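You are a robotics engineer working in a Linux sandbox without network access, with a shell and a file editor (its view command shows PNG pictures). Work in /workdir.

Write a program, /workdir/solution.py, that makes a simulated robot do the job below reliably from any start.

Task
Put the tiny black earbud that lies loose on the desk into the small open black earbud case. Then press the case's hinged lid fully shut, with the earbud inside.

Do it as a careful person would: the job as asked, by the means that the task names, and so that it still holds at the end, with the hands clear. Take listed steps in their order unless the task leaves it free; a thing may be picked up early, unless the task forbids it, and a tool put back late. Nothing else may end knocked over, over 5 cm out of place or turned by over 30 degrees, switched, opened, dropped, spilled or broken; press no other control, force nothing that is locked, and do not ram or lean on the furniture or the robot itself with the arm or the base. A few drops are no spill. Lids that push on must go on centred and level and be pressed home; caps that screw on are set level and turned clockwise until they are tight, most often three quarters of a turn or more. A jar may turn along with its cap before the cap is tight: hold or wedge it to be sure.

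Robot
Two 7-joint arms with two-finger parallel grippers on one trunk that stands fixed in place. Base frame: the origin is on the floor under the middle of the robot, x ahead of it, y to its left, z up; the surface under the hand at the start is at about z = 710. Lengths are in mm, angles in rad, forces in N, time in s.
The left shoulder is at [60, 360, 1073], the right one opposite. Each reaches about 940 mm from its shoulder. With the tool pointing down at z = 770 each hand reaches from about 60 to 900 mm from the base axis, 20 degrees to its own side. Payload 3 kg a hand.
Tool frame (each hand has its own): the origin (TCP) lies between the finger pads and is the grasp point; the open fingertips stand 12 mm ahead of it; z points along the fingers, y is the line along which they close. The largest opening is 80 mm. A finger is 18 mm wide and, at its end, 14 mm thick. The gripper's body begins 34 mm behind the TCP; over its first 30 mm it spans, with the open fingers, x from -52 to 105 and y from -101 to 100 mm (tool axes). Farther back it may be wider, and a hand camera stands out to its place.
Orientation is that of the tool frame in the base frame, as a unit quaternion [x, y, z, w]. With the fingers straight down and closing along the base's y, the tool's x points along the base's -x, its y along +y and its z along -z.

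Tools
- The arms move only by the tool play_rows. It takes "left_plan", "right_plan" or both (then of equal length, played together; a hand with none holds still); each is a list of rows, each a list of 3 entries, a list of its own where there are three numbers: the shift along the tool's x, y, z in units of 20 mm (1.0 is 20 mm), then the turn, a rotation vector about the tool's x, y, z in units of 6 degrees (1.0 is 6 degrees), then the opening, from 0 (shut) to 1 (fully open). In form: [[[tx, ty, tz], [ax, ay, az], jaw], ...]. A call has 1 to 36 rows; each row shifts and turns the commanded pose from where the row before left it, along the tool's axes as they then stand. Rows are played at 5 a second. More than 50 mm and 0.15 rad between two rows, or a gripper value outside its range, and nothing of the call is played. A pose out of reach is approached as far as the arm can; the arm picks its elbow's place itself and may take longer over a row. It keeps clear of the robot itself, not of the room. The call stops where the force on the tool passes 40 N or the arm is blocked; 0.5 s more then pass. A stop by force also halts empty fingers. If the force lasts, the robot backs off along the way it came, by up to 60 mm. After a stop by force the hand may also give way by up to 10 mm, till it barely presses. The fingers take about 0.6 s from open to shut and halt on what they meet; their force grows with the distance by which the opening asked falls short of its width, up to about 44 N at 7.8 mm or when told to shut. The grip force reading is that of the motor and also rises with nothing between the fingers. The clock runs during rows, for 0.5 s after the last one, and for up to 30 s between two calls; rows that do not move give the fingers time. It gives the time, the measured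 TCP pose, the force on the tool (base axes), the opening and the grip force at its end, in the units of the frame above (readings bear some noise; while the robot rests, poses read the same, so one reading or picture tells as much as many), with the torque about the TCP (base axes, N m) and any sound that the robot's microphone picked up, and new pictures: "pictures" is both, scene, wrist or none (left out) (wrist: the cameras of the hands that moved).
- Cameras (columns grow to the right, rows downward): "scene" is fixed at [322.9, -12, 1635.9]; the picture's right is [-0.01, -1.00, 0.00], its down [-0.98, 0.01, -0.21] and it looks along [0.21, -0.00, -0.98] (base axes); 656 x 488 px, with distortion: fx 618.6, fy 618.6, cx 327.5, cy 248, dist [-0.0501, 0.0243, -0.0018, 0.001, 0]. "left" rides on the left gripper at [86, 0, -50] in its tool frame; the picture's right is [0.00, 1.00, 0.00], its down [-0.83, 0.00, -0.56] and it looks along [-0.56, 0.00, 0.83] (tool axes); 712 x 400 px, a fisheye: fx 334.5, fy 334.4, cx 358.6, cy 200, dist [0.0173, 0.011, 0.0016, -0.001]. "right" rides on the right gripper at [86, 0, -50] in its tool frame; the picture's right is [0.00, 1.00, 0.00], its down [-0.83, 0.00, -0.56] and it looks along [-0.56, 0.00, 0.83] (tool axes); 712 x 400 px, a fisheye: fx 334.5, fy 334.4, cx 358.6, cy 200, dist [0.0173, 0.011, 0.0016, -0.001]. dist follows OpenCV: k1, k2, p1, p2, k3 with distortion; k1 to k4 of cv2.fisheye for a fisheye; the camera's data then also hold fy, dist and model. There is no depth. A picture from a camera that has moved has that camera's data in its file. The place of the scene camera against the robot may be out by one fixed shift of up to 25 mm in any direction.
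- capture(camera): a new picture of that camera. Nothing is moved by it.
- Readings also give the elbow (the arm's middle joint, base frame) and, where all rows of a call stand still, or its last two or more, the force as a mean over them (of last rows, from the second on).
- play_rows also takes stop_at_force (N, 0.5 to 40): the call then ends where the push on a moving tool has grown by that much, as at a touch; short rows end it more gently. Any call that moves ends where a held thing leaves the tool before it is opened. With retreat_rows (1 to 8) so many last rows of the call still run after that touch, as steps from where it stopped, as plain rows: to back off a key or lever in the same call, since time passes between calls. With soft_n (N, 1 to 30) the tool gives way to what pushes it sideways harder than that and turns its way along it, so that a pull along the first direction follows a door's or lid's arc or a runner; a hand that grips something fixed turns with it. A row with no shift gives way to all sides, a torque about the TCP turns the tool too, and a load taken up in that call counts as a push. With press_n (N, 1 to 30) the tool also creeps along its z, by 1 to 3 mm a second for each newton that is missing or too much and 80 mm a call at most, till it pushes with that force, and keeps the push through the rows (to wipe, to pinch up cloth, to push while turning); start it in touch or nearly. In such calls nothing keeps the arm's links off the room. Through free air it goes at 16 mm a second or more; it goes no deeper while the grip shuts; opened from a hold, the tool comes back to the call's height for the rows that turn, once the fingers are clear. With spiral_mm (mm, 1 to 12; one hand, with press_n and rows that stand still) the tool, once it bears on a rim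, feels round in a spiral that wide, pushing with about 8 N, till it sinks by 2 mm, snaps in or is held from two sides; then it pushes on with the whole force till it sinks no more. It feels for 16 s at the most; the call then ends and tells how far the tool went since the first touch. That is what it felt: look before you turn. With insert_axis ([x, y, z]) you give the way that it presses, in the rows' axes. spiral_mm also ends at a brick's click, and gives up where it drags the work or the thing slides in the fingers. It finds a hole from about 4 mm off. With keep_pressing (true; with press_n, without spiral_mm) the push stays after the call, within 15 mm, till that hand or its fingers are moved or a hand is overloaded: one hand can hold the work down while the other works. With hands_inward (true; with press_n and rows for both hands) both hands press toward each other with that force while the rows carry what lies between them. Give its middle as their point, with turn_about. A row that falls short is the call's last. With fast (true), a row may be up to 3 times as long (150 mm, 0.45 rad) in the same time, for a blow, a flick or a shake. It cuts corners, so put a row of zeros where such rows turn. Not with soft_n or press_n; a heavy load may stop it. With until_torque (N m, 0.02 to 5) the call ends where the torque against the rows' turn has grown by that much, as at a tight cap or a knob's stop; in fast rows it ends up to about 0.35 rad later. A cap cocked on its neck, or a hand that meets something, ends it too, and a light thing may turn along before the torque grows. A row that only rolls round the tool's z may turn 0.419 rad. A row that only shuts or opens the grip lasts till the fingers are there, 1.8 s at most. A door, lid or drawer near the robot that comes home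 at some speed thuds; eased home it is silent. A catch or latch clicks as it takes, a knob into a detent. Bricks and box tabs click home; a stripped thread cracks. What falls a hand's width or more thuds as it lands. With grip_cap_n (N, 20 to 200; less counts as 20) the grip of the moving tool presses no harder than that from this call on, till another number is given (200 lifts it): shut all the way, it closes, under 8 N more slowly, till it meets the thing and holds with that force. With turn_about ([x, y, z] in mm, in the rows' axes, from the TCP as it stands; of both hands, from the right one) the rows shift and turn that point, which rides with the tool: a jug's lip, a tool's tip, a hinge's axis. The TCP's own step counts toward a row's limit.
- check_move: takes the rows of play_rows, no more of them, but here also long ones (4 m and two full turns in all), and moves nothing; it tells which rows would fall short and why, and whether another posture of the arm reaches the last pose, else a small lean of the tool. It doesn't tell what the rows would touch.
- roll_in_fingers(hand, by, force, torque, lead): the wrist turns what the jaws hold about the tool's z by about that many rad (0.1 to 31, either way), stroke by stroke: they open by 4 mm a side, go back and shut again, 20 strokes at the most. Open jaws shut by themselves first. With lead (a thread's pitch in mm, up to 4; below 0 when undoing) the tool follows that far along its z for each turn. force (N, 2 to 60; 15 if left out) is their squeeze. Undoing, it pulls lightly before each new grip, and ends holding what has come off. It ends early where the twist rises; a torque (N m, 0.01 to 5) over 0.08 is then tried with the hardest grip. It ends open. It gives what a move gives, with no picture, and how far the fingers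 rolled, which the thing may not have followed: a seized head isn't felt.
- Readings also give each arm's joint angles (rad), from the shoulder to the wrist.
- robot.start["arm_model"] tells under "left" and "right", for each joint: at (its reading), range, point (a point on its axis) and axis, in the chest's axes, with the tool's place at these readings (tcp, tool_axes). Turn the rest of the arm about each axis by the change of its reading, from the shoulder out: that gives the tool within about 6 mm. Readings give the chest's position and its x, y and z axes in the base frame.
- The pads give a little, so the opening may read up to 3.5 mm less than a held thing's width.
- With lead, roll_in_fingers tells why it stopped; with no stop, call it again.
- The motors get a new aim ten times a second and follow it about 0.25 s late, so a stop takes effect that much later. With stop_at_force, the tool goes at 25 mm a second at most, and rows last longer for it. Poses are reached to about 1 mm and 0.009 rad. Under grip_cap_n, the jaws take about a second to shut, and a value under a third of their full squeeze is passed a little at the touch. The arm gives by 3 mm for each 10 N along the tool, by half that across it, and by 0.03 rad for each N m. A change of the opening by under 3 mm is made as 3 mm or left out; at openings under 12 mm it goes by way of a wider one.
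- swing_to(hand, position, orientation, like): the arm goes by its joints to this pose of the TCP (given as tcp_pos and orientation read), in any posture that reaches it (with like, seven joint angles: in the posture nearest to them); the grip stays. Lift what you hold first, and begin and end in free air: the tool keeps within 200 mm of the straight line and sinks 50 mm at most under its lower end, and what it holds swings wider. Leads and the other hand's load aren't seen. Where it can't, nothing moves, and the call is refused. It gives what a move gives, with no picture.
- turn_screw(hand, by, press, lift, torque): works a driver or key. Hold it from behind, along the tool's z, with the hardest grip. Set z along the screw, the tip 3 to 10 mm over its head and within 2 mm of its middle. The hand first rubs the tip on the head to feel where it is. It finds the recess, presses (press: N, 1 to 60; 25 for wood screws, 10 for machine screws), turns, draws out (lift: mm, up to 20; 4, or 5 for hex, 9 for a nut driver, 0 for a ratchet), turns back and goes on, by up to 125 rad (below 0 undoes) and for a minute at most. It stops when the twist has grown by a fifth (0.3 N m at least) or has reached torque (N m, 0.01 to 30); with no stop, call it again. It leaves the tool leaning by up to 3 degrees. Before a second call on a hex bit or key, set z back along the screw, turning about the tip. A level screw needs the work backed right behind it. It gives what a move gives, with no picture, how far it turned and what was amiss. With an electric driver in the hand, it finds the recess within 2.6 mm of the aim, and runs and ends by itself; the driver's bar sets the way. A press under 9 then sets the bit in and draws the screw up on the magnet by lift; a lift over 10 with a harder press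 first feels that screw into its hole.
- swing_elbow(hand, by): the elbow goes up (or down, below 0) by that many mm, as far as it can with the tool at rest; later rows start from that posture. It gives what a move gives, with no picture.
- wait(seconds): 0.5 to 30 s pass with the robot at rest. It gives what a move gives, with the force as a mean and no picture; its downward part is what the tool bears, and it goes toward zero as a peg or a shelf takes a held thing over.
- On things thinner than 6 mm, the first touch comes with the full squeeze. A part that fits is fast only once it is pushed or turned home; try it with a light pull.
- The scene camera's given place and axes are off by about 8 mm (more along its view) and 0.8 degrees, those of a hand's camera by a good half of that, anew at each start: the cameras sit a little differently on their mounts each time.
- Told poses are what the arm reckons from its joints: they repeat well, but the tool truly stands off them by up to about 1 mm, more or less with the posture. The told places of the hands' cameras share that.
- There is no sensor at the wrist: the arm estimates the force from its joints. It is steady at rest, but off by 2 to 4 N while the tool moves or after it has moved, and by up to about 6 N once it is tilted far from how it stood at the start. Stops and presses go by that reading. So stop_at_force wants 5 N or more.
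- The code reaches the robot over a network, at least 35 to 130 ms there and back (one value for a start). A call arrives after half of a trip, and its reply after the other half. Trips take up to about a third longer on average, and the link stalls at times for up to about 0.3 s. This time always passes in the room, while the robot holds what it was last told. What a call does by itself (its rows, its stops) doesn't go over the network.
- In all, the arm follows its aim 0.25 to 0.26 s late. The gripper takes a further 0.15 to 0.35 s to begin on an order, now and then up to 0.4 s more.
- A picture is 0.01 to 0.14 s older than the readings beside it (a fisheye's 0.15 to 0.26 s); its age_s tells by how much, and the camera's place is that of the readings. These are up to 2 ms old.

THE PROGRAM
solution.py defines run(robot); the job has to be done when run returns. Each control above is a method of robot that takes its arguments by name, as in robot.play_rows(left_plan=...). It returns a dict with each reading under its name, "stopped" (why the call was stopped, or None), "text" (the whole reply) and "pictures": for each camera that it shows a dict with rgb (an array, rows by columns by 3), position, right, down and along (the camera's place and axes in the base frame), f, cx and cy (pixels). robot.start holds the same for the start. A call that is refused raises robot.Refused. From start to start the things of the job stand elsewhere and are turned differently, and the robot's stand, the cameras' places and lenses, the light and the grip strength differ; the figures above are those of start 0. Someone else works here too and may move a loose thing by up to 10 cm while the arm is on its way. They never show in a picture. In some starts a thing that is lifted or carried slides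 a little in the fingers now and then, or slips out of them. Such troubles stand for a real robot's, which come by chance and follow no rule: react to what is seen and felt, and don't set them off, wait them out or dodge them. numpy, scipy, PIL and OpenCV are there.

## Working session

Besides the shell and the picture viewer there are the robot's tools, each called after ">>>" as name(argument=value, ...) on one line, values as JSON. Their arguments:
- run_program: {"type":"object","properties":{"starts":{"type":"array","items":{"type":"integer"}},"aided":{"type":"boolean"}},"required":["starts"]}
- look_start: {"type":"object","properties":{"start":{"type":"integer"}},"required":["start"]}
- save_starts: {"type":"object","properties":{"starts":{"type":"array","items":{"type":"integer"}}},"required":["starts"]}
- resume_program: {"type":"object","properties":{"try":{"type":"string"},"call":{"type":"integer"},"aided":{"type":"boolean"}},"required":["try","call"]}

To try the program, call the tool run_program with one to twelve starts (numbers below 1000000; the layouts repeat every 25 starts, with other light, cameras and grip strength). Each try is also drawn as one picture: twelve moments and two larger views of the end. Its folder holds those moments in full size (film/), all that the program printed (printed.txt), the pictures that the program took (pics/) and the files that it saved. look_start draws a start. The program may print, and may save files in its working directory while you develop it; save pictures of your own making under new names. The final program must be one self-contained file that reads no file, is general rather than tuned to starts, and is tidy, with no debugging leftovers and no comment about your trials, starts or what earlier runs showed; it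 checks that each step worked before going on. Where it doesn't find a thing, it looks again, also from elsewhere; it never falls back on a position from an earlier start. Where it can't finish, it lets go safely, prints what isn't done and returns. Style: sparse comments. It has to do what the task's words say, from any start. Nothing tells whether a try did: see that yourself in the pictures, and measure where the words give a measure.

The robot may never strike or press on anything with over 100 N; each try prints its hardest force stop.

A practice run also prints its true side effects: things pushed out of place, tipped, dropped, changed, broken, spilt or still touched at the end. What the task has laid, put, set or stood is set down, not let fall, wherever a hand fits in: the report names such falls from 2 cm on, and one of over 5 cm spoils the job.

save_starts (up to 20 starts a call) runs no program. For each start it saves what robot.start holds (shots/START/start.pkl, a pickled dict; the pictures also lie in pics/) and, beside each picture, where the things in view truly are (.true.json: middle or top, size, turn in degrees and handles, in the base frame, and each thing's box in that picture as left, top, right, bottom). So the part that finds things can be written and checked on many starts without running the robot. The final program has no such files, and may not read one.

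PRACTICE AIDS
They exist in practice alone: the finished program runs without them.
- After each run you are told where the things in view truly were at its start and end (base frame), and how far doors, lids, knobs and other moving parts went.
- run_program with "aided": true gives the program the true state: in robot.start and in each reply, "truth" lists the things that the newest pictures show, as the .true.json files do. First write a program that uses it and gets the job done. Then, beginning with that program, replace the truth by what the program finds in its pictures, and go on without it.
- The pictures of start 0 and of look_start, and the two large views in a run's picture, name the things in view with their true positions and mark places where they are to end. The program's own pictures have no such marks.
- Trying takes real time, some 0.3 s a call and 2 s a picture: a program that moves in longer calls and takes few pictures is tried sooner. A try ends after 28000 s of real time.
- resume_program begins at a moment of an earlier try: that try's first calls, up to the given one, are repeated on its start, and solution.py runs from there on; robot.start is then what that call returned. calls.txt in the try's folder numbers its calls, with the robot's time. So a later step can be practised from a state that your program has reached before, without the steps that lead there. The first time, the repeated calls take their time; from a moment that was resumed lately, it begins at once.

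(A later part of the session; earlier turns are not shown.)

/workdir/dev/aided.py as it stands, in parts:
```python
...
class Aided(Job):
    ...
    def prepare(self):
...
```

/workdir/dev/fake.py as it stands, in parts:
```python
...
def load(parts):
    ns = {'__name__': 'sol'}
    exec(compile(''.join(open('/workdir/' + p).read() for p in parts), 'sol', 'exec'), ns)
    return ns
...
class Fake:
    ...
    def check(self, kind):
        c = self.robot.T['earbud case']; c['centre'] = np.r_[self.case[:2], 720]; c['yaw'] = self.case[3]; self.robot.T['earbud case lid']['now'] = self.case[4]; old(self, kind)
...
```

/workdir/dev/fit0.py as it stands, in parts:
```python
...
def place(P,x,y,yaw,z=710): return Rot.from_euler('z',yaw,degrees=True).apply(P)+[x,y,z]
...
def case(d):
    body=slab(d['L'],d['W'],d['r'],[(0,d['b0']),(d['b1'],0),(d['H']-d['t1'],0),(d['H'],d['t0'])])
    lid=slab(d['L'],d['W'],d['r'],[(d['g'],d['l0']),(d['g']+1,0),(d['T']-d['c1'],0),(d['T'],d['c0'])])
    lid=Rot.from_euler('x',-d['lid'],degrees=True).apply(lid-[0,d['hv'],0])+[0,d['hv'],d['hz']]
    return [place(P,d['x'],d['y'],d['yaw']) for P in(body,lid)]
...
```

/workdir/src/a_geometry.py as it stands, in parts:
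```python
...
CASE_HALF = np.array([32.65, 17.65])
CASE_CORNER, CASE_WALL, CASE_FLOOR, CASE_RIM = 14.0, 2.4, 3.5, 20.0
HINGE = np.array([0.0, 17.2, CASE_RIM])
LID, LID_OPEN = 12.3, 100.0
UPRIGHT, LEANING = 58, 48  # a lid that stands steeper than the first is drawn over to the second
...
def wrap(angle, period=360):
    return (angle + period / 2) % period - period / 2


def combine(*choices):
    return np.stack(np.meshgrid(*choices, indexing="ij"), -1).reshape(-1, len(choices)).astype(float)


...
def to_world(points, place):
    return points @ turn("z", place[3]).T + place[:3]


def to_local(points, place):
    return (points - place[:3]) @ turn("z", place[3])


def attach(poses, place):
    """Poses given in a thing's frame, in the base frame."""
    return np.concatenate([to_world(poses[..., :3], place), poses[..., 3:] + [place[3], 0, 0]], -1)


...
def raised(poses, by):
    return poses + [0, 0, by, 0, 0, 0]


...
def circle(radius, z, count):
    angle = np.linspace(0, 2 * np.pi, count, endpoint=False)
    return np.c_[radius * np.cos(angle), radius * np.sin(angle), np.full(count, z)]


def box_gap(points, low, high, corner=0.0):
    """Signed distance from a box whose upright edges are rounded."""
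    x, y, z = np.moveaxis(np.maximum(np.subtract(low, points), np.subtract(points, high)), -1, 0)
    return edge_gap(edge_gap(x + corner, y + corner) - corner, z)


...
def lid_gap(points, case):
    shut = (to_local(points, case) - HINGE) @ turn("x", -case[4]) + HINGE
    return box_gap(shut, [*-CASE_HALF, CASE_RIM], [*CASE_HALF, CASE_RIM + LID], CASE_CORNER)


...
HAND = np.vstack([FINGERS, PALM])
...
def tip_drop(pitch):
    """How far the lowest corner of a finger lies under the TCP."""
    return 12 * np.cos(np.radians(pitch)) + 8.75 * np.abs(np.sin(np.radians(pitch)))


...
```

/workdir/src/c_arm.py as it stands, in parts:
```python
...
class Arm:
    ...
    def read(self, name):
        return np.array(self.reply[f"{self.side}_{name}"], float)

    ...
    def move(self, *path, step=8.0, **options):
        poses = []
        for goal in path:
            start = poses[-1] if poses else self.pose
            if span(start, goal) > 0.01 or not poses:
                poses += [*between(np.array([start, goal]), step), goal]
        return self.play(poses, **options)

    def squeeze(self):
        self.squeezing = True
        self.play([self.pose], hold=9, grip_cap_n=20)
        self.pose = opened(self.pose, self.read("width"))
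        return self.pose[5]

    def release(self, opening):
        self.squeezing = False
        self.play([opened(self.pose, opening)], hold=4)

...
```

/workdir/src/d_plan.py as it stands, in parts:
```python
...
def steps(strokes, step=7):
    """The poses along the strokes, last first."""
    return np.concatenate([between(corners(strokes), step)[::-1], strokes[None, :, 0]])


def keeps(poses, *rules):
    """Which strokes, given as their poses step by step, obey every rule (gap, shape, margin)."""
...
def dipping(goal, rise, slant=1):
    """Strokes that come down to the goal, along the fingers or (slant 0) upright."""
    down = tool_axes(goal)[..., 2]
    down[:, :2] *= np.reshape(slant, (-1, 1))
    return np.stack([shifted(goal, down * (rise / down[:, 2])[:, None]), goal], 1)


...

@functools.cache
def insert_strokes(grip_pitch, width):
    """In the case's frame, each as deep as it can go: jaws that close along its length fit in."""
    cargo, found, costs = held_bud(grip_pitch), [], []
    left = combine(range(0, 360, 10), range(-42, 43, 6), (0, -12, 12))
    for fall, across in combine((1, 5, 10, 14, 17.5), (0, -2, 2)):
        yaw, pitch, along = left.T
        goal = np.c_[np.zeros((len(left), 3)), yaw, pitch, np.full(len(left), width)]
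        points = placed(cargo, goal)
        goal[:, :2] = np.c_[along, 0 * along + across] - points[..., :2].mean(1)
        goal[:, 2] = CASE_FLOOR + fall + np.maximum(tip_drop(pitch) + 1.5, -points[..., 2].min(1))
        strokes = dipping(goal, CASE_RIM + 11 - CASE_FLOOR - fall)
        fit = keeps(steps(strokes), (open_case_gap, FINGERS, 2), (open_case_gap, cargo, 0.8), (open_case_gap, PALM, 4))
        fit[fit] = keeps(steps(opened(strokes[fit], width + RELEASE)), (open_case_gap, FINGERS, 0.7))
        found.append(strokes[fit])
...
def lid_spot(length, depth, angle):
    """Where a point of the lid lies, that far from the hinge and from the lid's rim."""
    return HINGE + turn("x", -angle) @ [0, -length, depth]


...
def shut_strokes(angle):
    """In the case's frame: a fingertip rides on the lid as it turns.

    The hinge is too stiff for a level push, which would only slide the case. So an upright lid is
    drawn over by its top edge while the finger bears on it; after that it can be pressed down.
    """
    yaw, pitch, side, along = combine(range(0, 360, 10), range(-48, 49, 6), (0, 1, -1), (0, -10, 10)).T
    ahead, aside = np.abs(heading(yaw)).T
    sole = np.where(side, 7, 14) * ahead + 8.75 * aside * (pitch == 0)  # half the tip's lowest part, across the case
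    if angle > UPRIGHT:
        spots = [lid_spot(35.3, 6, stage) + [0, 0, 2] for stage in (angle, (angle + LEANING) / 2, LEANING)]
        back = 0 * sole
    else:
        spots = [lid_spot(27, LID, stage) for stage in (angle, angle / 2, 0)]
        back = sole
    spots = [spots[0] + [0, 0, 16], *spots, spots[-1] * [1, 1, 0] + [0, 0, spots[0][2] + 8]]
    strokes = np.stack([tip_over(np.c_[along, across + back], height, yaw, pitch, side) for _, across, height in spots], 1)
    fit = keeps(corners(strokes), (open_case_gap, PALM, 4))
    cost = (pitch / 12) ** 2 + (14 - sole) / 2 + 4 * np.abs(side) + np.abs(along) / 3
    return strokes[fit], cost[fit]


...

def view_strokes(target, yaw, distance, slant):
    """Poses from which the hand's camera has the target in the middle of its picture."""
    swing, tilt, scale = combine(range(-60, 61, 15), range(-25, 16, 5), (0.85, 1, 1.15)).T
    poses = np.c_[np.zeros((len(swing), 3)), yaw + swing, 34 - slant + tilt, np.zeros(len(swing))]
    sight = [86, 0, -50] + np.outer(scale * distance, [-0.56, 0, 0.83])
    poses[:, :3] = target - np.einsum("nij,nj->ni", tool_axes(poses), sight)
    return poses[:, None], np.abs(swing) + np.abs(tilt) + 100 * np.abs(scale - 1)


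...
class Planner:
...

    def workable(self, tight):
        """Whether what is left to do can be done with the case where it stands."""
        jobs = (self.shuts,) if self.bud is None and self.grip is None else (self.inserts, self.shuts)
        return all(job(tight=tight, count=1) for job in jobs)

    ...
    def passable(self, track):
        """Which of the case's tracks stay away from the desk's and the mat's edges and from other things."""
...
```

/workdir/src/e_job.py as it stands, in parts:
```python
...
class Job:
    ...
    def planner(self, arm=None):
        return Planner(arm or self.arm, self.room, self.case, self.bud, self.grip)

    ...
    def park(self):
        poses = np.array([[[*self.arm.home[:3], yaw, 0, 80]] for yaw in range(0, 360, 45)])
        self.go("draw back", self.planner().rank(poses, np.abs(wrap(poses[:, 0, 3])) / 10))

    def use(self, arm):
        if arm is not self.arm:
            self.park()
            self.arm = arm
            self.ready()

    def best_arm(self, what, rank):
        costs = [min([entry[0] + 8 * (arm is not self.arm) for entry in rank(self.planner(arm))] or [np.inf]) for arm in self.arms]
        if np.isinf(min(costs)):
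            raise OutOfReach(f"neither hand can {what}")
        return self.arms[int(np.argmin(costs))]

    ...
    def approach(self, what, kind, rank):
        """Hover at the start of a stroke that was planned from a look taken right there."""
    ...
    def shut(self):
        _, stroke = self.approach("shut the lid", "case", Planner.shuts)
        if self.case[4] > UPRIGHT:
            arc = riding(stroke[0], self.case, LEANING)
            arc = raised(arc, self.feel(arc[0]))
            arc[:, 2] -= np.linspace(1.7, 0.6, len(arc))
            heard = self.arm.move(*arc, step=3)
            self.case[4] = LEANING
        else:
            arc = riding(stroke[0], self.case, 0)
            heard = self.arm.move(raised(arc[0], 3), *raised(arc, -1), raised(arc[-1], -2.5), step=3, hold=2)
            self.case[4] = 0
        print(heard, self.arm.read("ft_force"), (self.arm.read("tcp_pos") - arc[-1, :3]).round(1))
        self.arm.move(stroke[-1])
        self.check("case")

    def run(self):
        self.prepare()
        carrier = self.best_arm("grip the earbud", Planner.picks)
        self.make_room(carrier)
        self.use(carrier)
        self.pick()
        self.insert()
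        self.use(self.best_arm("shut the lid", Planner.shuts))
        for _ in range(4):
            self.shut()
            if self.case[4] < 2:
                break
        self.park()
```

```bash
cd /workdir; ls runs/013_start22 runs/013_start22/film; cat runs/013_start22/printed.txt; cat runs/013_start22/calls.txt | head -70
```

```text
runs/013_start22:
calls.txt
film
film.png
log.pkl
pics
printed.txt
solution.py

runs/013_start22/film:
00_0s.png
01_13s.png
02_18s.png
03_57s.png
04_76s.png
05_84s.png
06_98s.png
07_104s.png
08_119s.png
09_133s.png
10_141s.png
11_157s.png
  case [422.  90. 752.  91. -24.  80.] case [486.0, 15.0, 720.0] -62.0 0 100.0 bud [625.0, 5.0, 716.0] -54.0 0
  case [445.  15. 751.  78. -12.  80.] case [486.0, 15.0, 720.0] -62.0 0 100.0 bud [625.0, 5.0, 716.0] -54.0 0
  case [430.  41. 751.  78. -12.  80.] case [486.0, 15.0, 720.0] -62.0 0 100.0 bud [625.0, 5.0, 716.0] -54.0 0
  bud [625.   5. 756.  42. -18.  46.] case [486.0, 15.0, 720.0] -62.0 0 100.0 bud [625.0, 5.0, 716.0] -54.0 0
  case [482.  13. 757.  28. -12.  17.] case [486.0, 15.0, 720.0] -62.0 0 100.0 bud [483.0, 11.0, 747.0] -61.0 6
  case [482.  13. 757.  28. -12.  22.] case [485.0, 15.0, 720.0] -62.0 0 100.0 bud [488.0, 14.0, 720.0] -62.0 0
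  case [511.  29. 794.  58.   0.   0.] case [485.0, 15.0, 720.0] -62.0 0 100.0 bud [488.0, 14.0, 720.0] -62.0 0
feel 0.0 1.3 2.5
feel 0.8 1.3 4.2
 [2.1 0.  6. ] [ 2.1 -0.1  2.2]
  case [483.  14. 786.  58.   0.   0.] case [474.0, 8.0, 720.0] -62.0 0 78.8 bud [477.0, 7.0, 720.0] -62.0 0
  case [489.  16. 796.  58.   0.   0.] case [474.0, 8.0, 720.0] -62.0 0 78.8 bud [477.0, 7.0, 720.0] -62.0 0
feel 0.0 1.2 3.4
 [ 0.6 -0.2  0.2] [ 1.5 -1.1 -0.6]
  case [472.   7. 788.  58.   0.   0.] case [479.0, 10.0, 720.0] -61.0 0 31.6 bud [483.0, 10.0, 720.0] -61.0 0
  case [494.  18. 783.  79.   0.   0.] case [479.0, 10.0, 720.0] -61.0 0 31.6 bud [483.0, 10.0, 720.0] -61.0 0
heard: click [ 0.2 -1.2  9.4] [ 2.7 -0.5  0.4]
  case [485.  13. 775.  79.   0.   0.] case [479.0, 10.0, 720.0] -61.0 0 -0.0 bud [482.0, 10.0, 720.0] -61.0 0
cpu 47.8
1 2.8 s play_rows
2 4.8 s play_rows
3 4.9 s capture
4 12.5 s play_rows
5 13.6 s wait
6 13.7 s capture
7 18.0 s play_rows
8 19.1 s wait
9 19.2 s capture
10 46.1 s play_rows
11 47.2 s wait
12 47.3 s capture
13 57.1 s play_rows
14 58.2 s wait
15 58.2 s capture
16 65.5 s play_rows
17 66.9 s play_rows
18 69.3 s play_rows
19 70.3 s wait
20 70.4 s capture
21 76.2 s play_rows
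22 77.3 s wait
23 77.4 s capture
24 78.5 s play_rows
25 80.5 s play_rows
26 83.5 s play_rows
27 85.1 s play_rows
28 91.3 s play_rows
29 92.4 s wait
30 92.5 s capture
31 93.7 s play_rows
32 95.5 s play_rows
33 97.5 s play_rows
34 99.1 s play_rows
35 100.2 s wait
36 100.3 s capture
37 104.1 s play_rows
38 105.2 s wait
39 105.3 s capture
40 106.5 s play_rows
41 108.5 s play_rows
42 110.3 s play_rows
43 111.7 s play_rows
44 118.9 s play_rows
45 120.1 s play_rows
46 121.2 s wait
47 121.2 s capture
48 123.2 s play_rows
49 124.3 s wait
50 124.4 s capture
51 125.7 s play_rows
52 127.7 s play_rows
53 129.5 s play_rows
54 133.2 s play_rows
55 134.4 s play_rows
56 135.5 s wait
57 135.6 s capture
58 138.9 s play_rows
59 140.0 s wait
60 140.1 s capture
61 141.4 s play_rows
62 147.4 s play_rows
63 148.8 s play_rows
64 149.9 s wait
65 150.0 s capture
66 157.3 s play_rows
```

View /workdir/runs/013_start22/film.png

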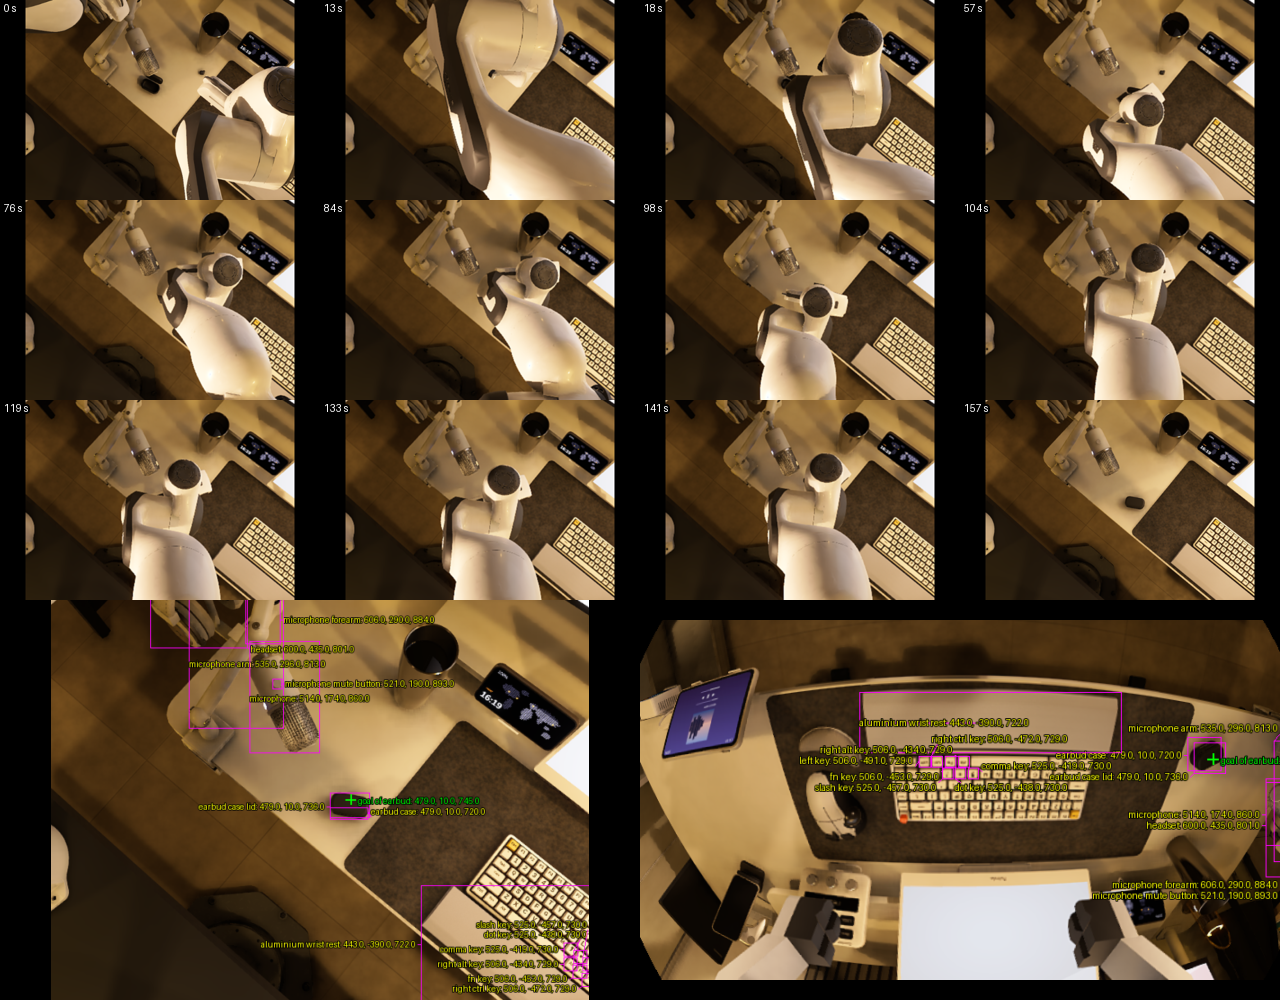

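```bash
cd /workdir; python -c "
import pickle
L=pickle.load(open('runs/013_start22/log.pkl','rb'))
for e in L[:6]:
    k=e['known']; print(e['tag'],e['cam'],e['read'].get('clock'),[ (v['centre'],v['yaw']) if v else None for v in (k['earbud'],k['earbud case'])], [t['name'] for t in e['truth']])
"; ls runs/013_start22/pics; cat shots/22/pics/*scene.true.json | head -c 1500
```

```text
scene scene 2.8 [([625.0, 5.0, 716.0], -54.0), ([470.0, 111.0, 720.0], -79.0)] ['earbud', 'earbud case', 'earbud case lid', 'microphone forearm', 'microphone arm', 'microphone mute button', 'aluminium wrist rest', 'microphone', 'right alt key', 'fn key', 'headset', 'right ctrl key', 'left key', 'dot key', 'slash key', 'comma key']
view right 13.6 [([625.0, 5.0, 716.0], -54.0), ([470.0, 111.0, 720.0], -79.0)] ['earbud', 'earbud case', 'earbud case lid', 'microphone mute button', 'microphone', 'microphone forearm', 'microphone arm', 'steel tumbler', 'headset', 'brown phone', 'left ctrl key', 'caps key', 'tick key', 'tab key', 'left shift key', 'esc key']
view right 19.1 [([625.0, 5.0, 716.0], -54.0), ([470.0, 111.0, 720.0], -79.0)] ['earbud', 'earbud case', 'earbud case lid', 'microphone', 'microphone mute button', 'steel tumbler', 'brown phone', 'left ctrl key', 'tick key', 'microphone forearm', 'tab key', 'caps key', 'esc key', 'left shift key', 'microphone arm', 'one key']
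case right 47.2 [([625.0, 5.0, 716.0], -54.0), ([486.0, 15.0, 720.0], -62.0)] ['earbud', 'earbud case', 'earbud case lid', 'microphone', 'microphone mute button', 'microphone arm', 'steel tumbler', 'microphone forearm', 'left ctrl key', 'left shift key', 'caps key', 'tab key', 'sys key', 'tick key', 'headset', 'esc key']
case right 58.2 [([625.0, 5.0, 716.0], -54.0), ([486.0, 15.0, 720.0], -62.0)] ['earbud', 'earbud case', 'earbud case lid', 'microphone', 'microphone mute button', 'left ctrl key', 'steel tumbler', 'left shift key', 'caps key', 'tab key', 'sys key', 'tick key', 'esc key', 'microphone arm', 'a key', 'one key']
case right 70.3 [([625.0, 5.0, 716.0], -54.0), ([486.0, 15.0, 720.0], -62.0)] ['earbud', 'earbud case', 'earbud case lid', 'microphone', 'microphone mute button', 'steel tumbler', 'microphone arm', 'left ctrl key', 'left shift key', 'caps key', 'tab key', 'sys key', 'tick key', 'microphone forearm', 'esc key', 'a key']
000_left.json
000_left.png
000_right.json
000_right.png
000_scene.json
000_scene.png
003_scene.json
003_scene.png
007_right.json
007_right.png
011_right.json
011_right.png
015_right.json
015_right.png
019_right.json
019_right.png
025_right.json
025_right.png
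029_right.json
029_right.png
038_right.json
038_right.png
045_right.json
045_right.png
049_right.json
049_right.png
059_right.json
059_right.png
062_right.json
062_right.png
071_right.json
071_right.png
074_right.json
074_right.png
081_right.json
081_right.png
{"time_s": 0.0, "things": [{"name": "earbud", "centre": [625.0, 5.0, 716.0], "size": [18.0, 15.0, 12.0], "yaw": -54.0, "tilt": 0, "foot_top_z": [710.0, 722.0], "box": [424, 171, 438, 183]}, {"name": "earbud case", "centre": [470.0, 111.0, 720.0], "size": [66.0, 36.0, 20.0], "yaw": -79.0, "tilt": 0, "foot_top_z": [710.0, 730.0], "box": [281, 192, 328, 230]}, {"name": "earbud case lid", "centre": [497.0, 116.0, 747.0], "handles": [[500.0, 117.0, 764.0]], "moves": "turns", "axis": [-0.2, 0.98, 0.0], "pivot": [488.0, 114.0, 730.0], "now": 100.0, "shut_open": [0.0, 100.0], "box": [293, 181, 335, 206]}, {"name": "microphone mute button", "centre": [521.0, 190.0, 893.0], "handles": [[521.0, 190.0, 895.0]], "moves": "slides", "axis": [0.09, 0.21, -0.97], "now": -0.0, "shut_open": [0.0, 2.0], "box": [270, 96, 281, 108]}, {"name": "microphone forearm", "centre": [606.0, 290.0, 884.0], "moves": "turns", "axis": [0.0, 0.0, 1.0], "pivot": [640.0, 309.0, 825.0], "now": -0.0, "shut_open": [-40.0, 60.0], "box": [240, -3, 279, 53]}, {"name": "microphone", "centre": [514.0, 174.0, 860.0], "moves": "turns", "axis": [-0.92, 0.4, 0.0], "pivot": [565.0, 267.0, 888.0], "now": -0.0, "shut_open": [-10.0, 45.0], "box": [242, 50, 327, 186]}, {"name": "microphone arm", "centre": [535.0, 296.0, 813.0], "handles": [[533.0, 295.0, 812.0]], "moves": "turns", "axis": [0.0, 0.0, 1.0], "pivot": [425.0, 282.0, 800.0], "now": 0.0, "shut_open": [-50.0, 15.0], "box": [168, -3, 283, 156]}, {"name": "left ctrl key",
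```

```bash
cd /workdir; cat dev/fake.py; cat dev/t6.py | head -40
```

```text
"""Kinematic stand-in for the robot, to test planning offline."""
import itertools, sys, pickle, json, time, numpy as np
from scipy.spatial.transform import Rotation as Rot
def load(parts):
    ns = {'__name__': 'sol'}
    exec(compile(''.join(open('/workdir/' + p).read() for p in parts), 'sol', 'exec'), ns)
    return ns
def layout(s):
    T = {}
    for c in ['left', 'right', 'scene']:
        for t in json.load(open(f'/workdir/shots/{s}/pics/000_{c}.true.json'))['things']: T[t['name']] = t
    if 'microphone' not in T:
        o = {9: (-100, 0)}.get(s % 25)
        if o: T['microphone'] = dict(name='microphone', centre=np.array([564 + o[0], 124 + o[1], 860]))
    return pickle.load(open(f'/workdir/shots/{s}/start.pkl', 'rb')), T
class Fake:
    class Refused(Exception): pass
    def __init__(s, S, start, T):
        s.start = dict(start, truth=list(T.values())); s.T = T; s.S = S; s.state = dict(start); s.arms = {h: S['Arm'](s, h) for h in ('left', 'right')}
        s.pose = {h: s.arms[h].measured() for h in s.arms}; s.held = None; s.rows = 0; s.trace = []; s.margin = 9
    def reply(s): return dict(s.state, text='', stopped=None, truth=list(s.T.values()), pictures={c: None for c in ('left', 'right', 'scene')})
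    def wait(s, seconds): return s.reply()
    def capture(s, camera): return s.reply()
    def play_rows(s, left_plan=None, right_plan=None, **kw):
        h = 'left' if left_plan else 'right'; a = s.arms[h]; p, R = s.pose[h]; q = np.array([s.state[h + '_joint angles']], float)
        for t, w, jaw in left_plan or right_plan:
            assert np.linalg.norm(t) * 20 <= 50 and np.radians(np.linalg.norm(w) * 6) <= .15, (t, w)
            s.rows += 1; p0, R0 = p, R
            p = p + R @ t * 20; R = R @ Rot.from_rotvec(np.array(w) * 6, degrees=True).as_matrix()
            for _ in range(3):
                tcp, ax, P, A = a.chain(q); J = np.concatenate([np.cross(A, tcp - P) / 1000, A], -1)[:, 0].T
                q = q + np.linalg.pinv(J) @ np.r_[(p - tcp[0]) / 1000, Rot.from_matrix(R @ ax[0].T).as_rotvec()]
            s.margin = min(s.margin, np.minimum(q - a.limits[:, 0], a.limits[:, 1] - q).min())
            c, e = s.T['earbud case'], s.T['earbud']; width = jaw * 80
            if jaw > 0: s.held = None
            elif 'grip_cap_n' in kw and s.held is None:
                s.held = e; e['centre'] = np.array(e['centre']) - R[:, 1] * ((np.array(e['centre']) - p) @ R[:, 1])
            if s.held is not None:
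                t = s.held; t['centre'] = p + R @ R0.T @ (t['centre'] - p0); t['yaw'] += np.degrees(Rot.from_matrix(R @ R0.T).as_rotvec()[2]); width = 17
            s.state[h + '_width'] = width
            s.trace.append((h, np.r_[p, np.degrees(np.arctan2(-R[0, 1], R[1, 1])), np.degrees(np.arctan2(R[2, 0], -R[2, 2])), width], s.held is e))
        s.pose[h] = p, R; s.state.update({h + '_tcp_pos': p, h + '_orientation': Rot.from_matrix(R).as_quat(), h + '_joint angles': q[0]})
        return s.reply()
def teleporting(S):
    old = S['Aided'].check
    def check(self, kind):
        c = self.robot.T['earbud case']; c['centre'] = np.r_[self.case[:2], 720]; c['yaw'] = self.case[3]; self.robot.T['earbud case lid']['now'] = self.case[4]; old(self, kind)
    S['Aided'].check = check; S['Job'].feel = lambda self, pose: 0.
if __name__ == '__main__':
    np.set_printoptions(suppress=True, precision=1, linewidth=160)
    S = load(['src/a_geometry.py', 'src/c_arm.py', 'src/d_plan.py', 'src/e_job.py', 'dev/aided.py'])
    teleporting(S)
    if '-q' in sys.argv: S['print'] = lambda *a: None
    for s in [int(a) for a in sys.argv[1:] if a != '-q']:
        st, T = layout(s); r = Fake(S, st, T); job = S['Aided'](r); t = time.time(); c0 = np.array(T['earbud case']['centre']); y0 = T['earbud case']['yaw']; res = 'ok'
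        try: job.run()
        except S['Retry'] as e: res = str(e)
        P = np.array([p for h, p, _ in r.trace]); Z = [p[2] for _, p, l in r.trace if l]
        print(s, res, 'room %.1f' % S['least'](job.room.gap, S['HAND'], P).min(), 'joint %.2f' % r.margin, 'rows', r.rows, 'arms', ''.join(k[0] for k, _ in itertools.groupby(h for h, _, _ in r.trace))[2:], 'fall %.0f' % (T['earbud']['centre'][2] - 719.5), 'carry z %.0f' % max(Z or [0]), 'case moved', (T['earbud case']['centre'] - c0)[:2], round(T['earbud case']['yaw'] - y0), 't %.0f' % (time.time() - t), flush=True)
from fake import *
np.set_printoptions(suppress=True, precision=1, linewidth=200)
S = load(['src/a_geometry.py', 'src/c_arm.py', 'src/d_plan.py', 'src/e_job.py', 'dev/aided.py']); globals().update({k:v for k,v in S.items() if k[0]!='_' and k!='run'})
def why(arm,room,stroke):
    path=np.concatenate([arm.pose[None],stroke])[:,None]; q=arm.read('joint angles')[None]
    for poses in between(path,15):
        for _ in range(3):
            tcp,ax,P,A=arm.chain(q); J=np.concatenate([np.cross(A,tcp-P)/1000,A],-1)[:,0].T
            e=np.r_[(poses[0,:3]-tcp[0])/1000,Rotation.from_matrix(tool_axes(poses[0])@ax[0].T).as_rotvec()]; q=q+np.clip(J.T@np.linalg.solve(J@J.T+1e-5*np.eye(6),e),-.3,.3)
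    return (q[0]*10).round()/10,'%.3f'%abs(e).max(),room.gap(np.array([P[4,0],P[4,0]+78*A[5,0]]))
for s,kind in [(7,'pick'),(23,'pick'),(5,'pick'),(5,'ins'),(5,'shut'),(21,'ins'),(21,'shut'),(21,'hook')]:
    st,T=layout(s); r=Fake(S,st,T); job=Aided(r); job.prepare()
    for arm in job.arms:
        P=job.planner(arm)
        if kind=='pick': strokes=pick_strokes(job.bud)[0]
        else: strokes=attach({'ins':lambda:insert_strokes(0,17)[0],'shut':lambda:shut_strokes()[0],'hook':lambda:np.concatenate([hook_strokes(16)[0],hook_strokes(-16)[0]])}[kind](),job.case)
        strokes=arm.unwrapped(strokes); strokes=strokes[arm.within_reach(strokes).all(1)]
        strokes=strokes[keeps(corners(strokes),(job.room.gap,PALM[::6],0),(job.room.ground_gap,PALM,6))]
        g=least(job.room.gap,HAND,strokes).min(1) if len(strokes) else np.zeros(0); o=np.argsort(-g)[:400]; print(s,kind,arm.side,len(strokes))
        if not len(o): continue
        sl=arm.slack(job.room,corners(strokes[o]),jump=True)
        for i,x in list(zip(o,sl))[:2]+list(zip(o[sl>0],sl[sl>0]))[:2]: print('   %.1f %.2f'%(g[i],x),strokes[i,-1],*why(arm,job.room,strokes[i]))
```

```bash
cd /workdir; python - <<'E'
import re
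def sub(path, a, b, n=1):
    s=open(path).read(); assert s.count(a)>=1, (path,a); open(path,'w').write(s.replace(a,b) if n==0 else s.replace(a,b,n))
A,D,J='src/a_geometry.py','src/d_plan.py','src/e_job.py'
sub(A,"LID, LID_OPEN = 12.3, 100.0","LID, LID_LENGTH, LID_OPEN = 12.3, 36.0, 100.0")
sub(A,"return box_gap(shut, [*-CASE_HALF, CASE_RIM], [*CASE_HALF, CASE_RIM + LID], CASE_CORNER)",
      "return box_gap(shut, [-CASE_HALF[0], HINGE[1] - LID_LENGTH, CASE_RIM], [*CASE_HALF, CASE_RIM + LID], CASE_CORNER)")
sub(D,"""        spots = [lid_spot(35.3, 6, stage) + [0, 0, 2] for stage in (angle, (angle + LEANING) / 2, LEANING)]
        back = 0 * sole""","""        spots = [lid_spot(LID_LENGTH, 6, stage) + [0, 0, 1] for stage in (angle, (angle + LEANING) / 2, LEANING)]
        back = -sole  # a load on the edge's far side would hold the lid open""")
sub(D,'''def view_strokes(''','''@functools.cache
def clasp_strokes():
    """In the case's frame: grips on the shut case, across it or end to end."""
    yaw, pitch, along, slant = combine(range(0, 360, 90), range(-48, 49, 6), (0, -9, 9, -16, 16), (1, 0, 2)).T
    endwise = yaw % 180 > 0
    goal = np.c_[along, 0 * along, 3 + tip_drop(pitch), yaw, pitch, np.where(endwise, 80, 56)]
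    strokes = dipping(goal, CASE_RIM + LID + 4, slant)
    fit = keeps(steps(strokes), (functools.partial(case_gap, case=np.zeros(5)), HAND, 4))
    fit &= ~(endwise & (along != 0)) & ((pitch != 0) | (slant == 1))
    cost = (pitch / 14) ** 2 + np.abs(along) / 3 + 8 * endwise + np.abs(slant - 1)
    return strokes[fit], cost[fit]


def view_strokes(''')
sub(D,'''    def workable(self, tight):''','''    def returns(self, home):
        """Strokes that lift the shut case a little and set it down near that place."""
        shifts = np.vstack([circle(radius, 0, count) for radius, count in ((0, 1), (14, 6), (26, 10), (35, 14))])
        spot, twist = combine(range(len(shifts)), (0, -10, 10, -19, 19)).T
        shifts = shifts[spot.astype(int)]
        goals = np.c_[home[:3] + shifts, self.case[3] + wrap(home[3] - self.case[3]) + twist]
        miss = (np.linalg.norm(shifts, axis=1) / 11) ** 2 + (twist / 7) ** 2
        good = self.passable(np.array([np.broadcast_to(home[:4], goals.shape), goals]))
        grips, cost = clasp_strokes()
        first = attach(grips, self.case)
        lasts = [attach(grips, goal)[:, ::-1] for goal in goals[good]]
        strokes = [np.concatenate([first, raised(first[:, 1:], 8), raised(last[:, :1], 8), last], 1) for last in lasts]
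        return self.rank(np.concatenate(strokes), np.add.outer(miss[good], cost).ravel())

    def workable(self, tight):''')
sub(J,"""            arc[:, 2] -= np.linspace(1.7, 0.6, len(arc))
            heard = self.arm.move(*arc, step=3)""","""            arc[:, 2] -= np.interp(np.linspace(self.case[4], LEANING, len(arc)), [55, 68, 78], [0.8, 1.5, 2.6])
            heard = self.arm.move(arc[0], hold=2) + self.arm.move(*arc, step=2)""")
sub(J,'''    def run(self):
        self.prepare()''','''    def astray(self):
        return np.linalg.norm((self.case - self.home)[:2]) > 42 or abs(wrap(self.case[3] - self.home[3])) > 25

    def put_back(self):
        rank = lambda planner: planner.returns(self.home)
        self.use(self.best_arm("put the case back", rank))
        _, (_, grip, *carry, way_out) = self.approach("put the case back", "case", rank)
        self.arm.move(grip, stop_at_force=10)
        self.arm.squeeze()
        self.arm.move(*carry[:-1])
        self.arm.move(carry[-1], stop_at_force=10)
        self.arm.release(grip[5])
        self.case[:4] = np.r_[to_world(to_local(self.case[:3], grip), carry[-1]), self.case[3] + carry[-1][3] - grip[3]]
        self.arm.move(way_out)
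        self.check("case")

    def run(self):
        self.prepare()
        self.home = self.case.copy()''')
sub(J,"""                break
        self.park()""","""                break
        if self.astray():
            self.put_back()
        self.park()""")
sub('dev/fake.py',"elif 'grip_cap_n' in kw and s.held is None:","elif 'grip_cap_n' in kw and s.held is None and s.T['earbud case lid']['now'] > 2:")
E
export OMP_NUM_THREADS=1 OPENBLAS_NUM_THREADS=1; (python dev/fake.py -q 1 8 11 14 & python dev/fake.py -q 16 18 22 20; wait)
```

```text
1 ok room 18.9 joint 0.17 rows 400 arms r fall 17 carry z 772 case moved [-35.   0.] -19 t 64
16 ok room 17.1 joint 0.24 rows 414 arms r fall 3 carry z 757 case moved [-35.   0.] -10 t 65
18 ok room 18.0 joint 0.11 rows 412 arms r fall 4 carry z 757 case moved [  8.  -24.7] 10 t 40
8 ok room 15.5 joint 0.34 rows 356 arms r fall 20 carry z 757 case moved [ 21.8 -27.4] 0 t 45
22 ok room 18.6 joint 0.19 rows 369 arms r fall 2 carry z 757 case moved [-21.8 -27.4] 0 t 48
11 ok room 18.7 joint 0.15 rows 405 arms r fall 4 carry z 757 case moved [-31.5 -15.2] 10 t 49
20 ok room 21.0 joint 0.17 rows 319 arms r fall 22 carry z 757 case moved [ -3.3 -17.2] 24 t 24
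14 ok room 8.2 joint 0.12 rows 335 arms r fall 18 carry z 884 case moved [-1.2 21.5] -16 t 23
```

```bash
cd /workdir; export OMP_NUM_THREADS=1 OPENBLAS_NUM_THREADS=1; sed -i 's/shut_strokes()\[0\]/shut_strokes(100)[0]/' dev/t6.py; cd dev; python t6.py 2>&1 | grep -v '^  [a-z]'; python -c "
import pickle,numpy as np
np.set_printoptions(suppress=True,precision=2,linewidth=150)
s=pickle.load(open('/workdir/shots/0/start.pkl','rb'));m=s['arm_model']['right'];print(np.array(m['range']).T);print(np.array(m['point']));print(np.array(m['axis']),m['at'],m['tcp'])"
```

```text
7 pick right 1123
   22.5 -1.00 [685.8 141.9 724.8 174.   10.   80. ] [ 0.5  1.4  0.4  0.8 -0.7  0.9 -2.1] 0.000 [78.3 34.7]
   21.0 -1.00 [683.  137.  724.8 180.   10.   80. ] [ 0.5  1.3  0.4  0.9 -0.7  0.9 -2.2] 0.000 [81.5 36.8]
   5.0 0.43 [659.6 101.5 724.8 -60.   10.   80. ] [ 0.6  1.2 -0.   1.1  0.2  0.8  1.5] 0.000 [108.4  73.7]
   3.6 0.36 [658.3 104.  724.8 -66.   10.   80. ] [ 0.6  1.2 -0.   1.2  0.3  0.8  1.6] 0.000 [104.4  71. ]
7 pick left 2413
   22.5 -1.00 [ 685.8  141.9  724.8 -186.    10.    80. ] [ 0.2  0.9  0.1  1.8 -0.3  0.3 -2.7] 0.000 [21.1 18.3]
   21.0 -1.00 [ 683.   137.   724.8 -180.    10.    80. ] [ 0.3  0.9  0.1  1.8 -0.3  0.3 -2.5] 0.000 [23.8 23.7]
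23 pick right 311
   11.2 0.42 [599.8 117.9 726.3 126.  -30.   80. ] [ 0.2  1.2  0.6  1.3 -0.1  0.8 -1.7] 0.000 [85.5 78.2]
   11.1 0.41 [603.8 120.9 726.3 126.  -30.   80. ] [ 0.2  1.2  0.6  1.3 -0.1  0.8 -1.7] 0.000 [84.8 77.7]
   11.2 0.42 [599.8 117.9 726.3 126.  -30.   80. ] [ 0.2  1.2  0.6  1.3 -0.1  0.8 -1.7] 0.000 [85.5 78.2]
   11.1 0.41 [603.8 120.9 726.3 126.  -30.   80. ] [ 0.2  1.2  0.6  1.3 -0.1  0.8 -1.7] 0.000 [84.8 77.7]
23 pick left 389
   11.2 -1.03 [599.8 117.9 726.3 126.  -30.   80. ] [ 0.2  1.   0.4  1.5 -0.5  1.2  3. ] 0.000 [77.3 88.8]
   11.1 -1.02 [603.8 120.9 726.3 126.  -30.   80. ] [ 0.2  1.   0.3  1.5 -0.5  1.2  3. ] 0.000 [77.7 90.1]
   11.1 0.20 [ 595.5  128.4  726.3 -210.   -30.    80. ] [ 0.6  1.  -0.2  1.5  0.2  1.2 -3.3] 0.000 [74.8 69.8]
   9.8 0.21 [ 593.   124.1  726.3 -210.   -30.    80. ] [ 0.6  1.  -0.2  1.5  0.2  1.2 -3.3] 0.000 [75.4 69. ]
5 pick right 131
   16.4 0.09 [822.   40.  726.3   0.  -40.   80. ] [ 0.7  1.5 -0.5  0.8  0.   0.3  0.8] 0.000 [194.4 220.3]
   16.4 0.10 [822.   40.  726.3   0.  -40.   80. ] [ 0.8  1.5 -0.5  0.8  0.1  0.3  0.8] 0.000 [194.7 218.8]
   16.4 0.09 [822.   40.  726.3   0.  -40.   80. ] [ 0.7  1.5 -0.5  0.8  0.   0.3  0.8] 0.000 [194.4 220.3]
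   16.4 0.10 [822.   40.  726.3   0.  -40.   80. ] [ 0.8  1.5 -0.5  0.8  0.1  0.3  0.8] 0.000 [194.7 218.8]
5 pick left 1041
   16.4 0.27 [811.   42.3 726.3 -24.  -40.   80. ] [ 0.4  1.3  0.   1.3 -0.1 -0.1  0.1] 0.000 [151.   97.1]
   16.4 0.32 [811.   42.3 726.3 -24.  -40.   80. ] [ 0.4  1.3  0.   1.3 -0.1 -0.1  0.1] 0.000 [150.3  95.9]
   16.4 0.27 [811.   42.3 726.3 -24.  -40.   80. ] [ 0.4  1.3  0.   1.3 -0.1 -0.1  0.1] 0.000 [151.   97.1]
   16.4 0.32 [811.   42.3 726.3 -24.  -40.   80. ] [ 0.4  1.3  0.   1.3 -0.1 -0.1  0.1] 0.000 [150.3  95.9]
5 ins right 0
5 ins left 0
5 shut right 580
   63.6 0.17 [810.3 -11.9 787.9  86.  -48.   80. ] [-0.1  1.4  0.8  1.   0.   0.7 -1.5] 0.000 [208.3 235.2]
   58.7 0.22 [810.6  -3.9 787.9  76.  -48.   80. ] [-0.1  1.4  0.8  1.1  0.   0.5 -1.4] 0.000 [215.2 231.3]
   63.6 0.17 [810.3 -11.9 787.9  86.  -48.   80. ] [-0.1  1.4  0.8  1.   0.   0.7 -1.5] 0.000 [208.3 235.2]
   58.7 0.22 [810.6  -3.9 787.9  76.  -48.   80. ] [-0.1  1.4  0.8  1.1  0.   0.5 -1.4] 0.000 [215.2 231.3]
5 shut left 269
   22.8 0.04 [823.3  22.9 787.9  36.  -48.   80. ] [ 0.5  1.3  0.2  0.8 -1.2  1.   1.8] 0.000 [187.8 177.4]
   21.4 -0.03 [813.   36.7 787.9  46.  -48.   80. ] [ 0.5  1.3  0.2  0.8 -1.2  1.1  1.9] 0.000 [195.1 183. ]
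   22.8 0.04 [823.3  22.9 787.9  36.  -48.   80. ] [ 0.5  1.3  0.2  0.8 -1.2  1.   1.8] 0.000 [187.8 177.4]
   16.5 0.02 [820.5  32.6 787.9  36.  -48.   80. ] [ 0.4  1.3  0.1  0.9 -1.2  0.9  1.9] 0.000 [186.3 176.6]
21 ins right 9
   0.3 0.70 [480.6 117.6 746.6  45.   18.   17. ] [ 0.6  0.9  0.2  1.5 -0.2  1.1  0.2] 0.000 [118.4  83.7]
   0.2 0.81 [494.5  98.  745.3  65.    6.   17. ] [ 0.6  0.8  0.2  1.8 -0.3  0.7 -0.1] 0.000 [104.1  82.7]
   0.3 0.70 [480.6 117.6 746.6  45.   18.   17. ] [ 0.6  0.9  0.2  1.5 -0.2  1.1  0.2] 0.000 [118.4  83.7]
   0.2 0.81 [494.5  98.  745.3  65.    6.   17. ] [ 0.6  0.8  0.2  1.8 -0.3  0.7 -0.1] 0.000 [104.1  82.7]
21 ins left 9
   0.3 -1.00 [480.6 117.6 746.6  45.   18.   17. ] [0.2 0.5 0.3 2.3 0.4 0.4 0.9] 0.000 [74.9 38.6]
   0.2 -1.00 [494.5  98.  745.3  65.    6.   17. ] [0.3 0.6 0.2 2.3 0.  0.3 1.6] 0.000 [60.4 40.5]
21 shut right 1226
   24.9 0.67 [495.3 149.5 787.  145.  -12.   80. ] [ 0.4  0.9  0.5  1.7 -0.2  0.7 -1.6] 0.000 [122.  125.8]
   24.6 0.69 [494.2 150.3 786.3 145.   -6.   80. ] [ 0.5  0.8  0.4  1.7 -0.3  0.7 -1.5] 0.000 [129.7 115.4]
   24.9 0.67 [495.3 149.5 787.  145.  -12.   80. ] [ 0.4  0.9  0.5  1.7 -0.2  0.7 -1.6] 0.000 [122.  125.8]
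   24.6 0.69 [494.2 150.3 786.3 145.   -6.   80. ] [ 0.5  0.8  0.4  1.7 -0.3  0.7 -1.5] 0.000 [129.7 115.4]
21 shut left 1267
   24.9 0.10 [ 495.3  149.5  787.  -215.   -12.    80. ] [ 0.7  0.5 -0.3  2.3  0.1  0.6 -3.4] 0.000 [121.1 107.1]
   24.6 0.09 [ 494.2  150.3  786.3 -215.    -6.    80. ] [ 0.7  0.4 -0.2  2.4  0.1  0.5 -3.4] 0.000 [106.7  98.3]
   24.9 0.10 [ 495.3  149.5  787.  -215.   -12.    80. ] [ 0.7  0.5 -0.3  2.3  0.1  0.6 -3.4] 0.000 [121.1 107.1]
   24.6 0.09 [ 494.2  150.3  786.3 -215.    -6.    80. ] [ 0.7  0.4 -0.2  2.4  0.1  0.5 -3.4] 0.000 [106.7  98.3]
21 hook right 146
   30.0 0.49 [523.5 131.4 736.8 -45.    6.   80. ] [0.7 0.9 0.1 1.6 0.1 0.6 1.5] 0.000 [87.6 73.7]
   29.3 0.49 [523.5 131.4 736.8 -45.    6.   80. ] [0.7 0.9 0.1 1.6 0.1 0.6 1.5] 0.000 [87.6 73.7]
   30.0 0.49 [523.5 131.4 736.8 -45.    6.   80. ] [0.7 0.9 0.1 1.6 0.1 0.6 1.5] 0.000 [87.6 73.7]
   29.3 0.49 [523.5 131.4 736.8 -45.    6.   80. ] [0.7 0.9 0.1 1.6 0.1 0.6 1.5] 0.000 [87.6 73.7]
21 hook left 146
   30.0 -1.00 [523.5 131.4 736.8 -45.    6.   80. ] [ 0.4  0.6  0.1  2.2 -0.2  0.4 -0.2] 0.000 [80.3 51.1]
   29.3 -1.00 [523.5 131.4 736.8 -45.    6.   80. ] [ 0.4  0.6  0.1  2.2 -0.2  0.4 -0.2] 0.000 [80.3 51.1]
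   17.8 0.81 [524.4 130.4 737.6 -45.   12.   80. ] [ 0.4  0.6  0.1  2.1 -0.2  0.6 -0.1] 0.000 [101.   69.9]
   17.8 0.80 [524.4 130.4 737.6 -45.   12.   80. ] [ 0.4  0.6  0.1  2.1 -0.2  0.6 -0.1] 0.000 [101.   69.9]
[[-2.86 -1.73 -2.86  0.1  -2.86 -0.58 -3.65]
 [ 2.86  1.73  2.86  3.04  2.86  3.12  2.08]]
[[  60.  -360.     0. ]
 [  60.  -360.     0. ]
 [  10.  -362.5  312. ]
 [  90.7 -351.8  325. ]
 [ 438.8 -308.5  148.3]
 [ 438.8 -308.5  148.3]
 [ 526.2 -297.9   41.3]]
[[ 0.    0.    1.  ]
 [-0.05  1.    0.  ]
 [-0.16 -0.01  0.99]
 [-0.13  0.99 -0.01]
 [ 0.77  0.09 -0.63]
 [-0.12  0.99  0.  ]
 [ 0.    0.   -1.  ]] [0.05079, -0.15917, 0.08046, 2.40803, 0.01641, 0.89221, 0.11973] [526.2, -297.9, -58.7]
```

>>> run_program(starts=[0], aided=true)

```text
start 0: the program ran to its end; ended at 136 s after 71 calls; force stops 0; side effects: none; picture: runs/014_start0/film.png
truly, at the start (base frame, mm): earbud middle [641.0, -9.0, 716.0], turned -13.0 degrees; earbud case middle [559.0, -15.0, 720.0], turned 133.0 degrees; earbud case lid middle [539.0, -34.0, 747.0], turned to 100.0 degrees (shut 0.0, open 100.0); microphone forearm middle [656.0, 240.0, 884.0], turned to -0.0 degrees (shut -40.0, open 60.0); microphone arm middle [585.0, 246.0, 813.0], turned to 0.0 degrees (shut -50.0, open 15.0); microphone mute button middle [571.0, 140.0, 893.0], slid to -0.0 (shut 0.0, open 2.0); microphone middle [564.0, 124.0, 860.0], turned to -0.0 degrees (shut -10.0, open 45.0); headset middle [650.0, 385.0, 801.0], turned -90.0 degrees; left ctrl key middle [556.0, -296.0, 729.0], slid to -0.0 (shut 0.0, open 3.0); sys key middle [556.0, -320.0, 729.0], slid to -0.0 (shut 0.0, open 3.0); left shift key middle [575.0, -305.0, 730.0], slid to -0.0 (shut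 0.0, open 3.0); left alt key middle [556.0, -343.0, 729.0], slid to -0.0 (shut 0.0, open 3.0); z key middle [575.0, -336.0, 730.0], slid to -0.0 (shut 0.0, open 3.0); caps key middle [594.0, -301.0, 731.0], slid to -0.0 (shut 0.0, open 3.0); a key middle [594.0, -327.0, 731.0], slid to -0.0 (shut 0.0, open 3.0); x key middle [575.0, -355.0, 730.0], slid to -0.0 (shut 0.0, open 3.0)
truly, at the end (base frame, mm): earbud middle [565.0, -8.0, 720.0], turned 53.0 degrees; earbud case middle [567.0, -7.0, 720.0], turned 134.0 degrees; earbud case lid middle [549.0, -24.0, 748.0], turned to 88.7 degrees (shut 0.0, open 100.0); aluminium wrist rest middle [493.0, -440.0, 722.0], turned -90.0 degrees; microphone arm middle [585.0, 246.0, 813.0], turned to 0.0 degrees (shut -50.0, open 15.0); microphone forearm middle [656.0, 240.0, 884.0], turned to -0.0 degrees (shut -40.0, open 60.0); space key middle [556.0, -415.0, 729.0], slid to -0.0 (shut 0.0, open 3.0); right alt key middle [556.0, -484.0, 729.0], slid to -0.0 (shut 0.0, open 3.0); fn key middle [556.0, -503.0, 729.0], slid to -0.0 (shut 0.0, open 3.0); n key middle [575.0, -431.0, 730.0], slid to -0.0 (shut 0.0, open 3.0); m key middle [575.0, -450.0, 730.0], slid to -0.0 (shut 0.0, open 3.0); microphone mute button middle [571.0, 140.0, 893.0], slid to -0.0 (shut 0.0, open 2.0); right ctrl key middle [556.0, -522.0, 729.0], slid to -0.0 (shut 0.0, open 3.0); b key middle [575.0, -412.0, 730.0], slid to -0.0 (shut 0.0, open 3.0); comma key middle [575.0, -469.0, 730.0], slid to -0.0 (shut 0.0, open 3.0); v key middle [575.0, -393.0, 730.0], slid to -0.0 (shut 0.0, open 3.0)
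truly, parts that move: earbud case lid turns from 0 (shut) to 100 (open) degrees: 100 at the start, 88.7 to 100 on the way, 88.7 at the end; microphone forearm turns from -40 (shut) to 60 (open) degrees: -0 at the start, -0 to -0 on the way, -0 at the end; microphone arm turns from -50 (shut) to 15 (open) degrees: 0 at the start, 0 to 0 on the way, 0 at the end; microphone mute button slides from 0 (shut) to 2 (open) mm: -0 at the start, -0 to -0 on the way, -0 at the end; microphone turns from -10 (shut) to 45 (open) degrees: -0 at the start, -0 to -0 on the way, -0 at the end; left ctrl key slides from 0 (shut) to 3 (open) mm: -0 at the start, -0 to -0 on the way, -0 at the end; sys key slides from 0 (shut) to 3 (open) mm: -0 at the start, -0 to -0 on the way, -0 at the end; left shift key slides from 0 (shut) to 3 (open) mm: -0 at the start, -0 to -0 on the way, -0 at the end
  bud [641.  -9. 754. -12.   0.  46.] case [559.0, -15.0, 720.0] 133.0 0 100.0 bud [641.0, -9.0, 716.0] -13.0 0
  case [557. -17. 755.  53.  -6.  14.] case [559.0, -15.0, 720.0] 133.0 0 100.0 bud [557.0, -17.0, 746.0] 53.0 6
  case [557. -17. 755.  53.  -6.  19.] case [559.0, -15.0, 720.0] 133.0 0 100.0 bud [558.0, -16.0, 720.0] 53.0 0
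  case [544. -42. 794.  63.   0.   0.] case [559.0, -15.0, 720.0] 133.0 0 100.0 bud [558.0, -16.0, 720.0] 53.0 0
feel 0.0 1.5 2.4
feel 0.8 1.4 4.4
 [ 0.7 -0.8  0.7] [-0.6 -0.4  0.3]
  case [567. -21. 786.  63.   0.   0.] case [561.0, -13.0, 720.0] 133.0 0 89.8 bud [559.0, -14.0, 720.0] 53.0 0
  case [552. -35. 795.  63.   0.   0.] case [561.0, -13.0, 720.0] 133.0 0 89.8 bud [559.0, -14.0, 720.0] 53.0 0
feel 0.0 1.5 0.7
feel 0.8 1.4 1.9
feel 1.6 1.4 4.0
 [ 0.6 -1.   1.8] [-0.9 -0.2  0.9]
  case [569. -19. 787.  63.   0.   0.] case [562.0, -12.0, 720.0] 133.0 0 89.5 bud [561.0, -12.0, 720.0] 53.0 0
  case [553. -34. 795.  63.   0.   0.] case [562.0, -12.0, 720.0] 133.0 0 89.5 bud [561.0, -12.0, 720.0] 53.0 0
feel 0.0 1.4 1.1
feel 0.8 1.3 3.0
 [ 0.7 -0.1  1.3] [-0.6  0.1  0.5]
  case [570. -18. 787.  63.   0.   0.] case [565.0, -9.0, 720.0] 133.0 0 89.9 bud [563.0, -10.0, 720.0] 53.0 0
  case [556. -31. 795.  63.   0.   0.] case [565.0, -9.0, 720.0] 133.0 0 89.9 bud [563.0, -10.0, 720.0] 53.0 0
feel 0.0 1.5 1.8
feel 0.8 1.5 4.4
 [-0.3 -0.4  0.1] [-0.9  0.1  0.5]
  case [573. -15. 787.  63.   0.   0.] case [567.0, -7.0, 720.0] 134.0 0 88.7 bud [565.0, -8.0, 720.0] 53.0 0
cpu 13.9
```

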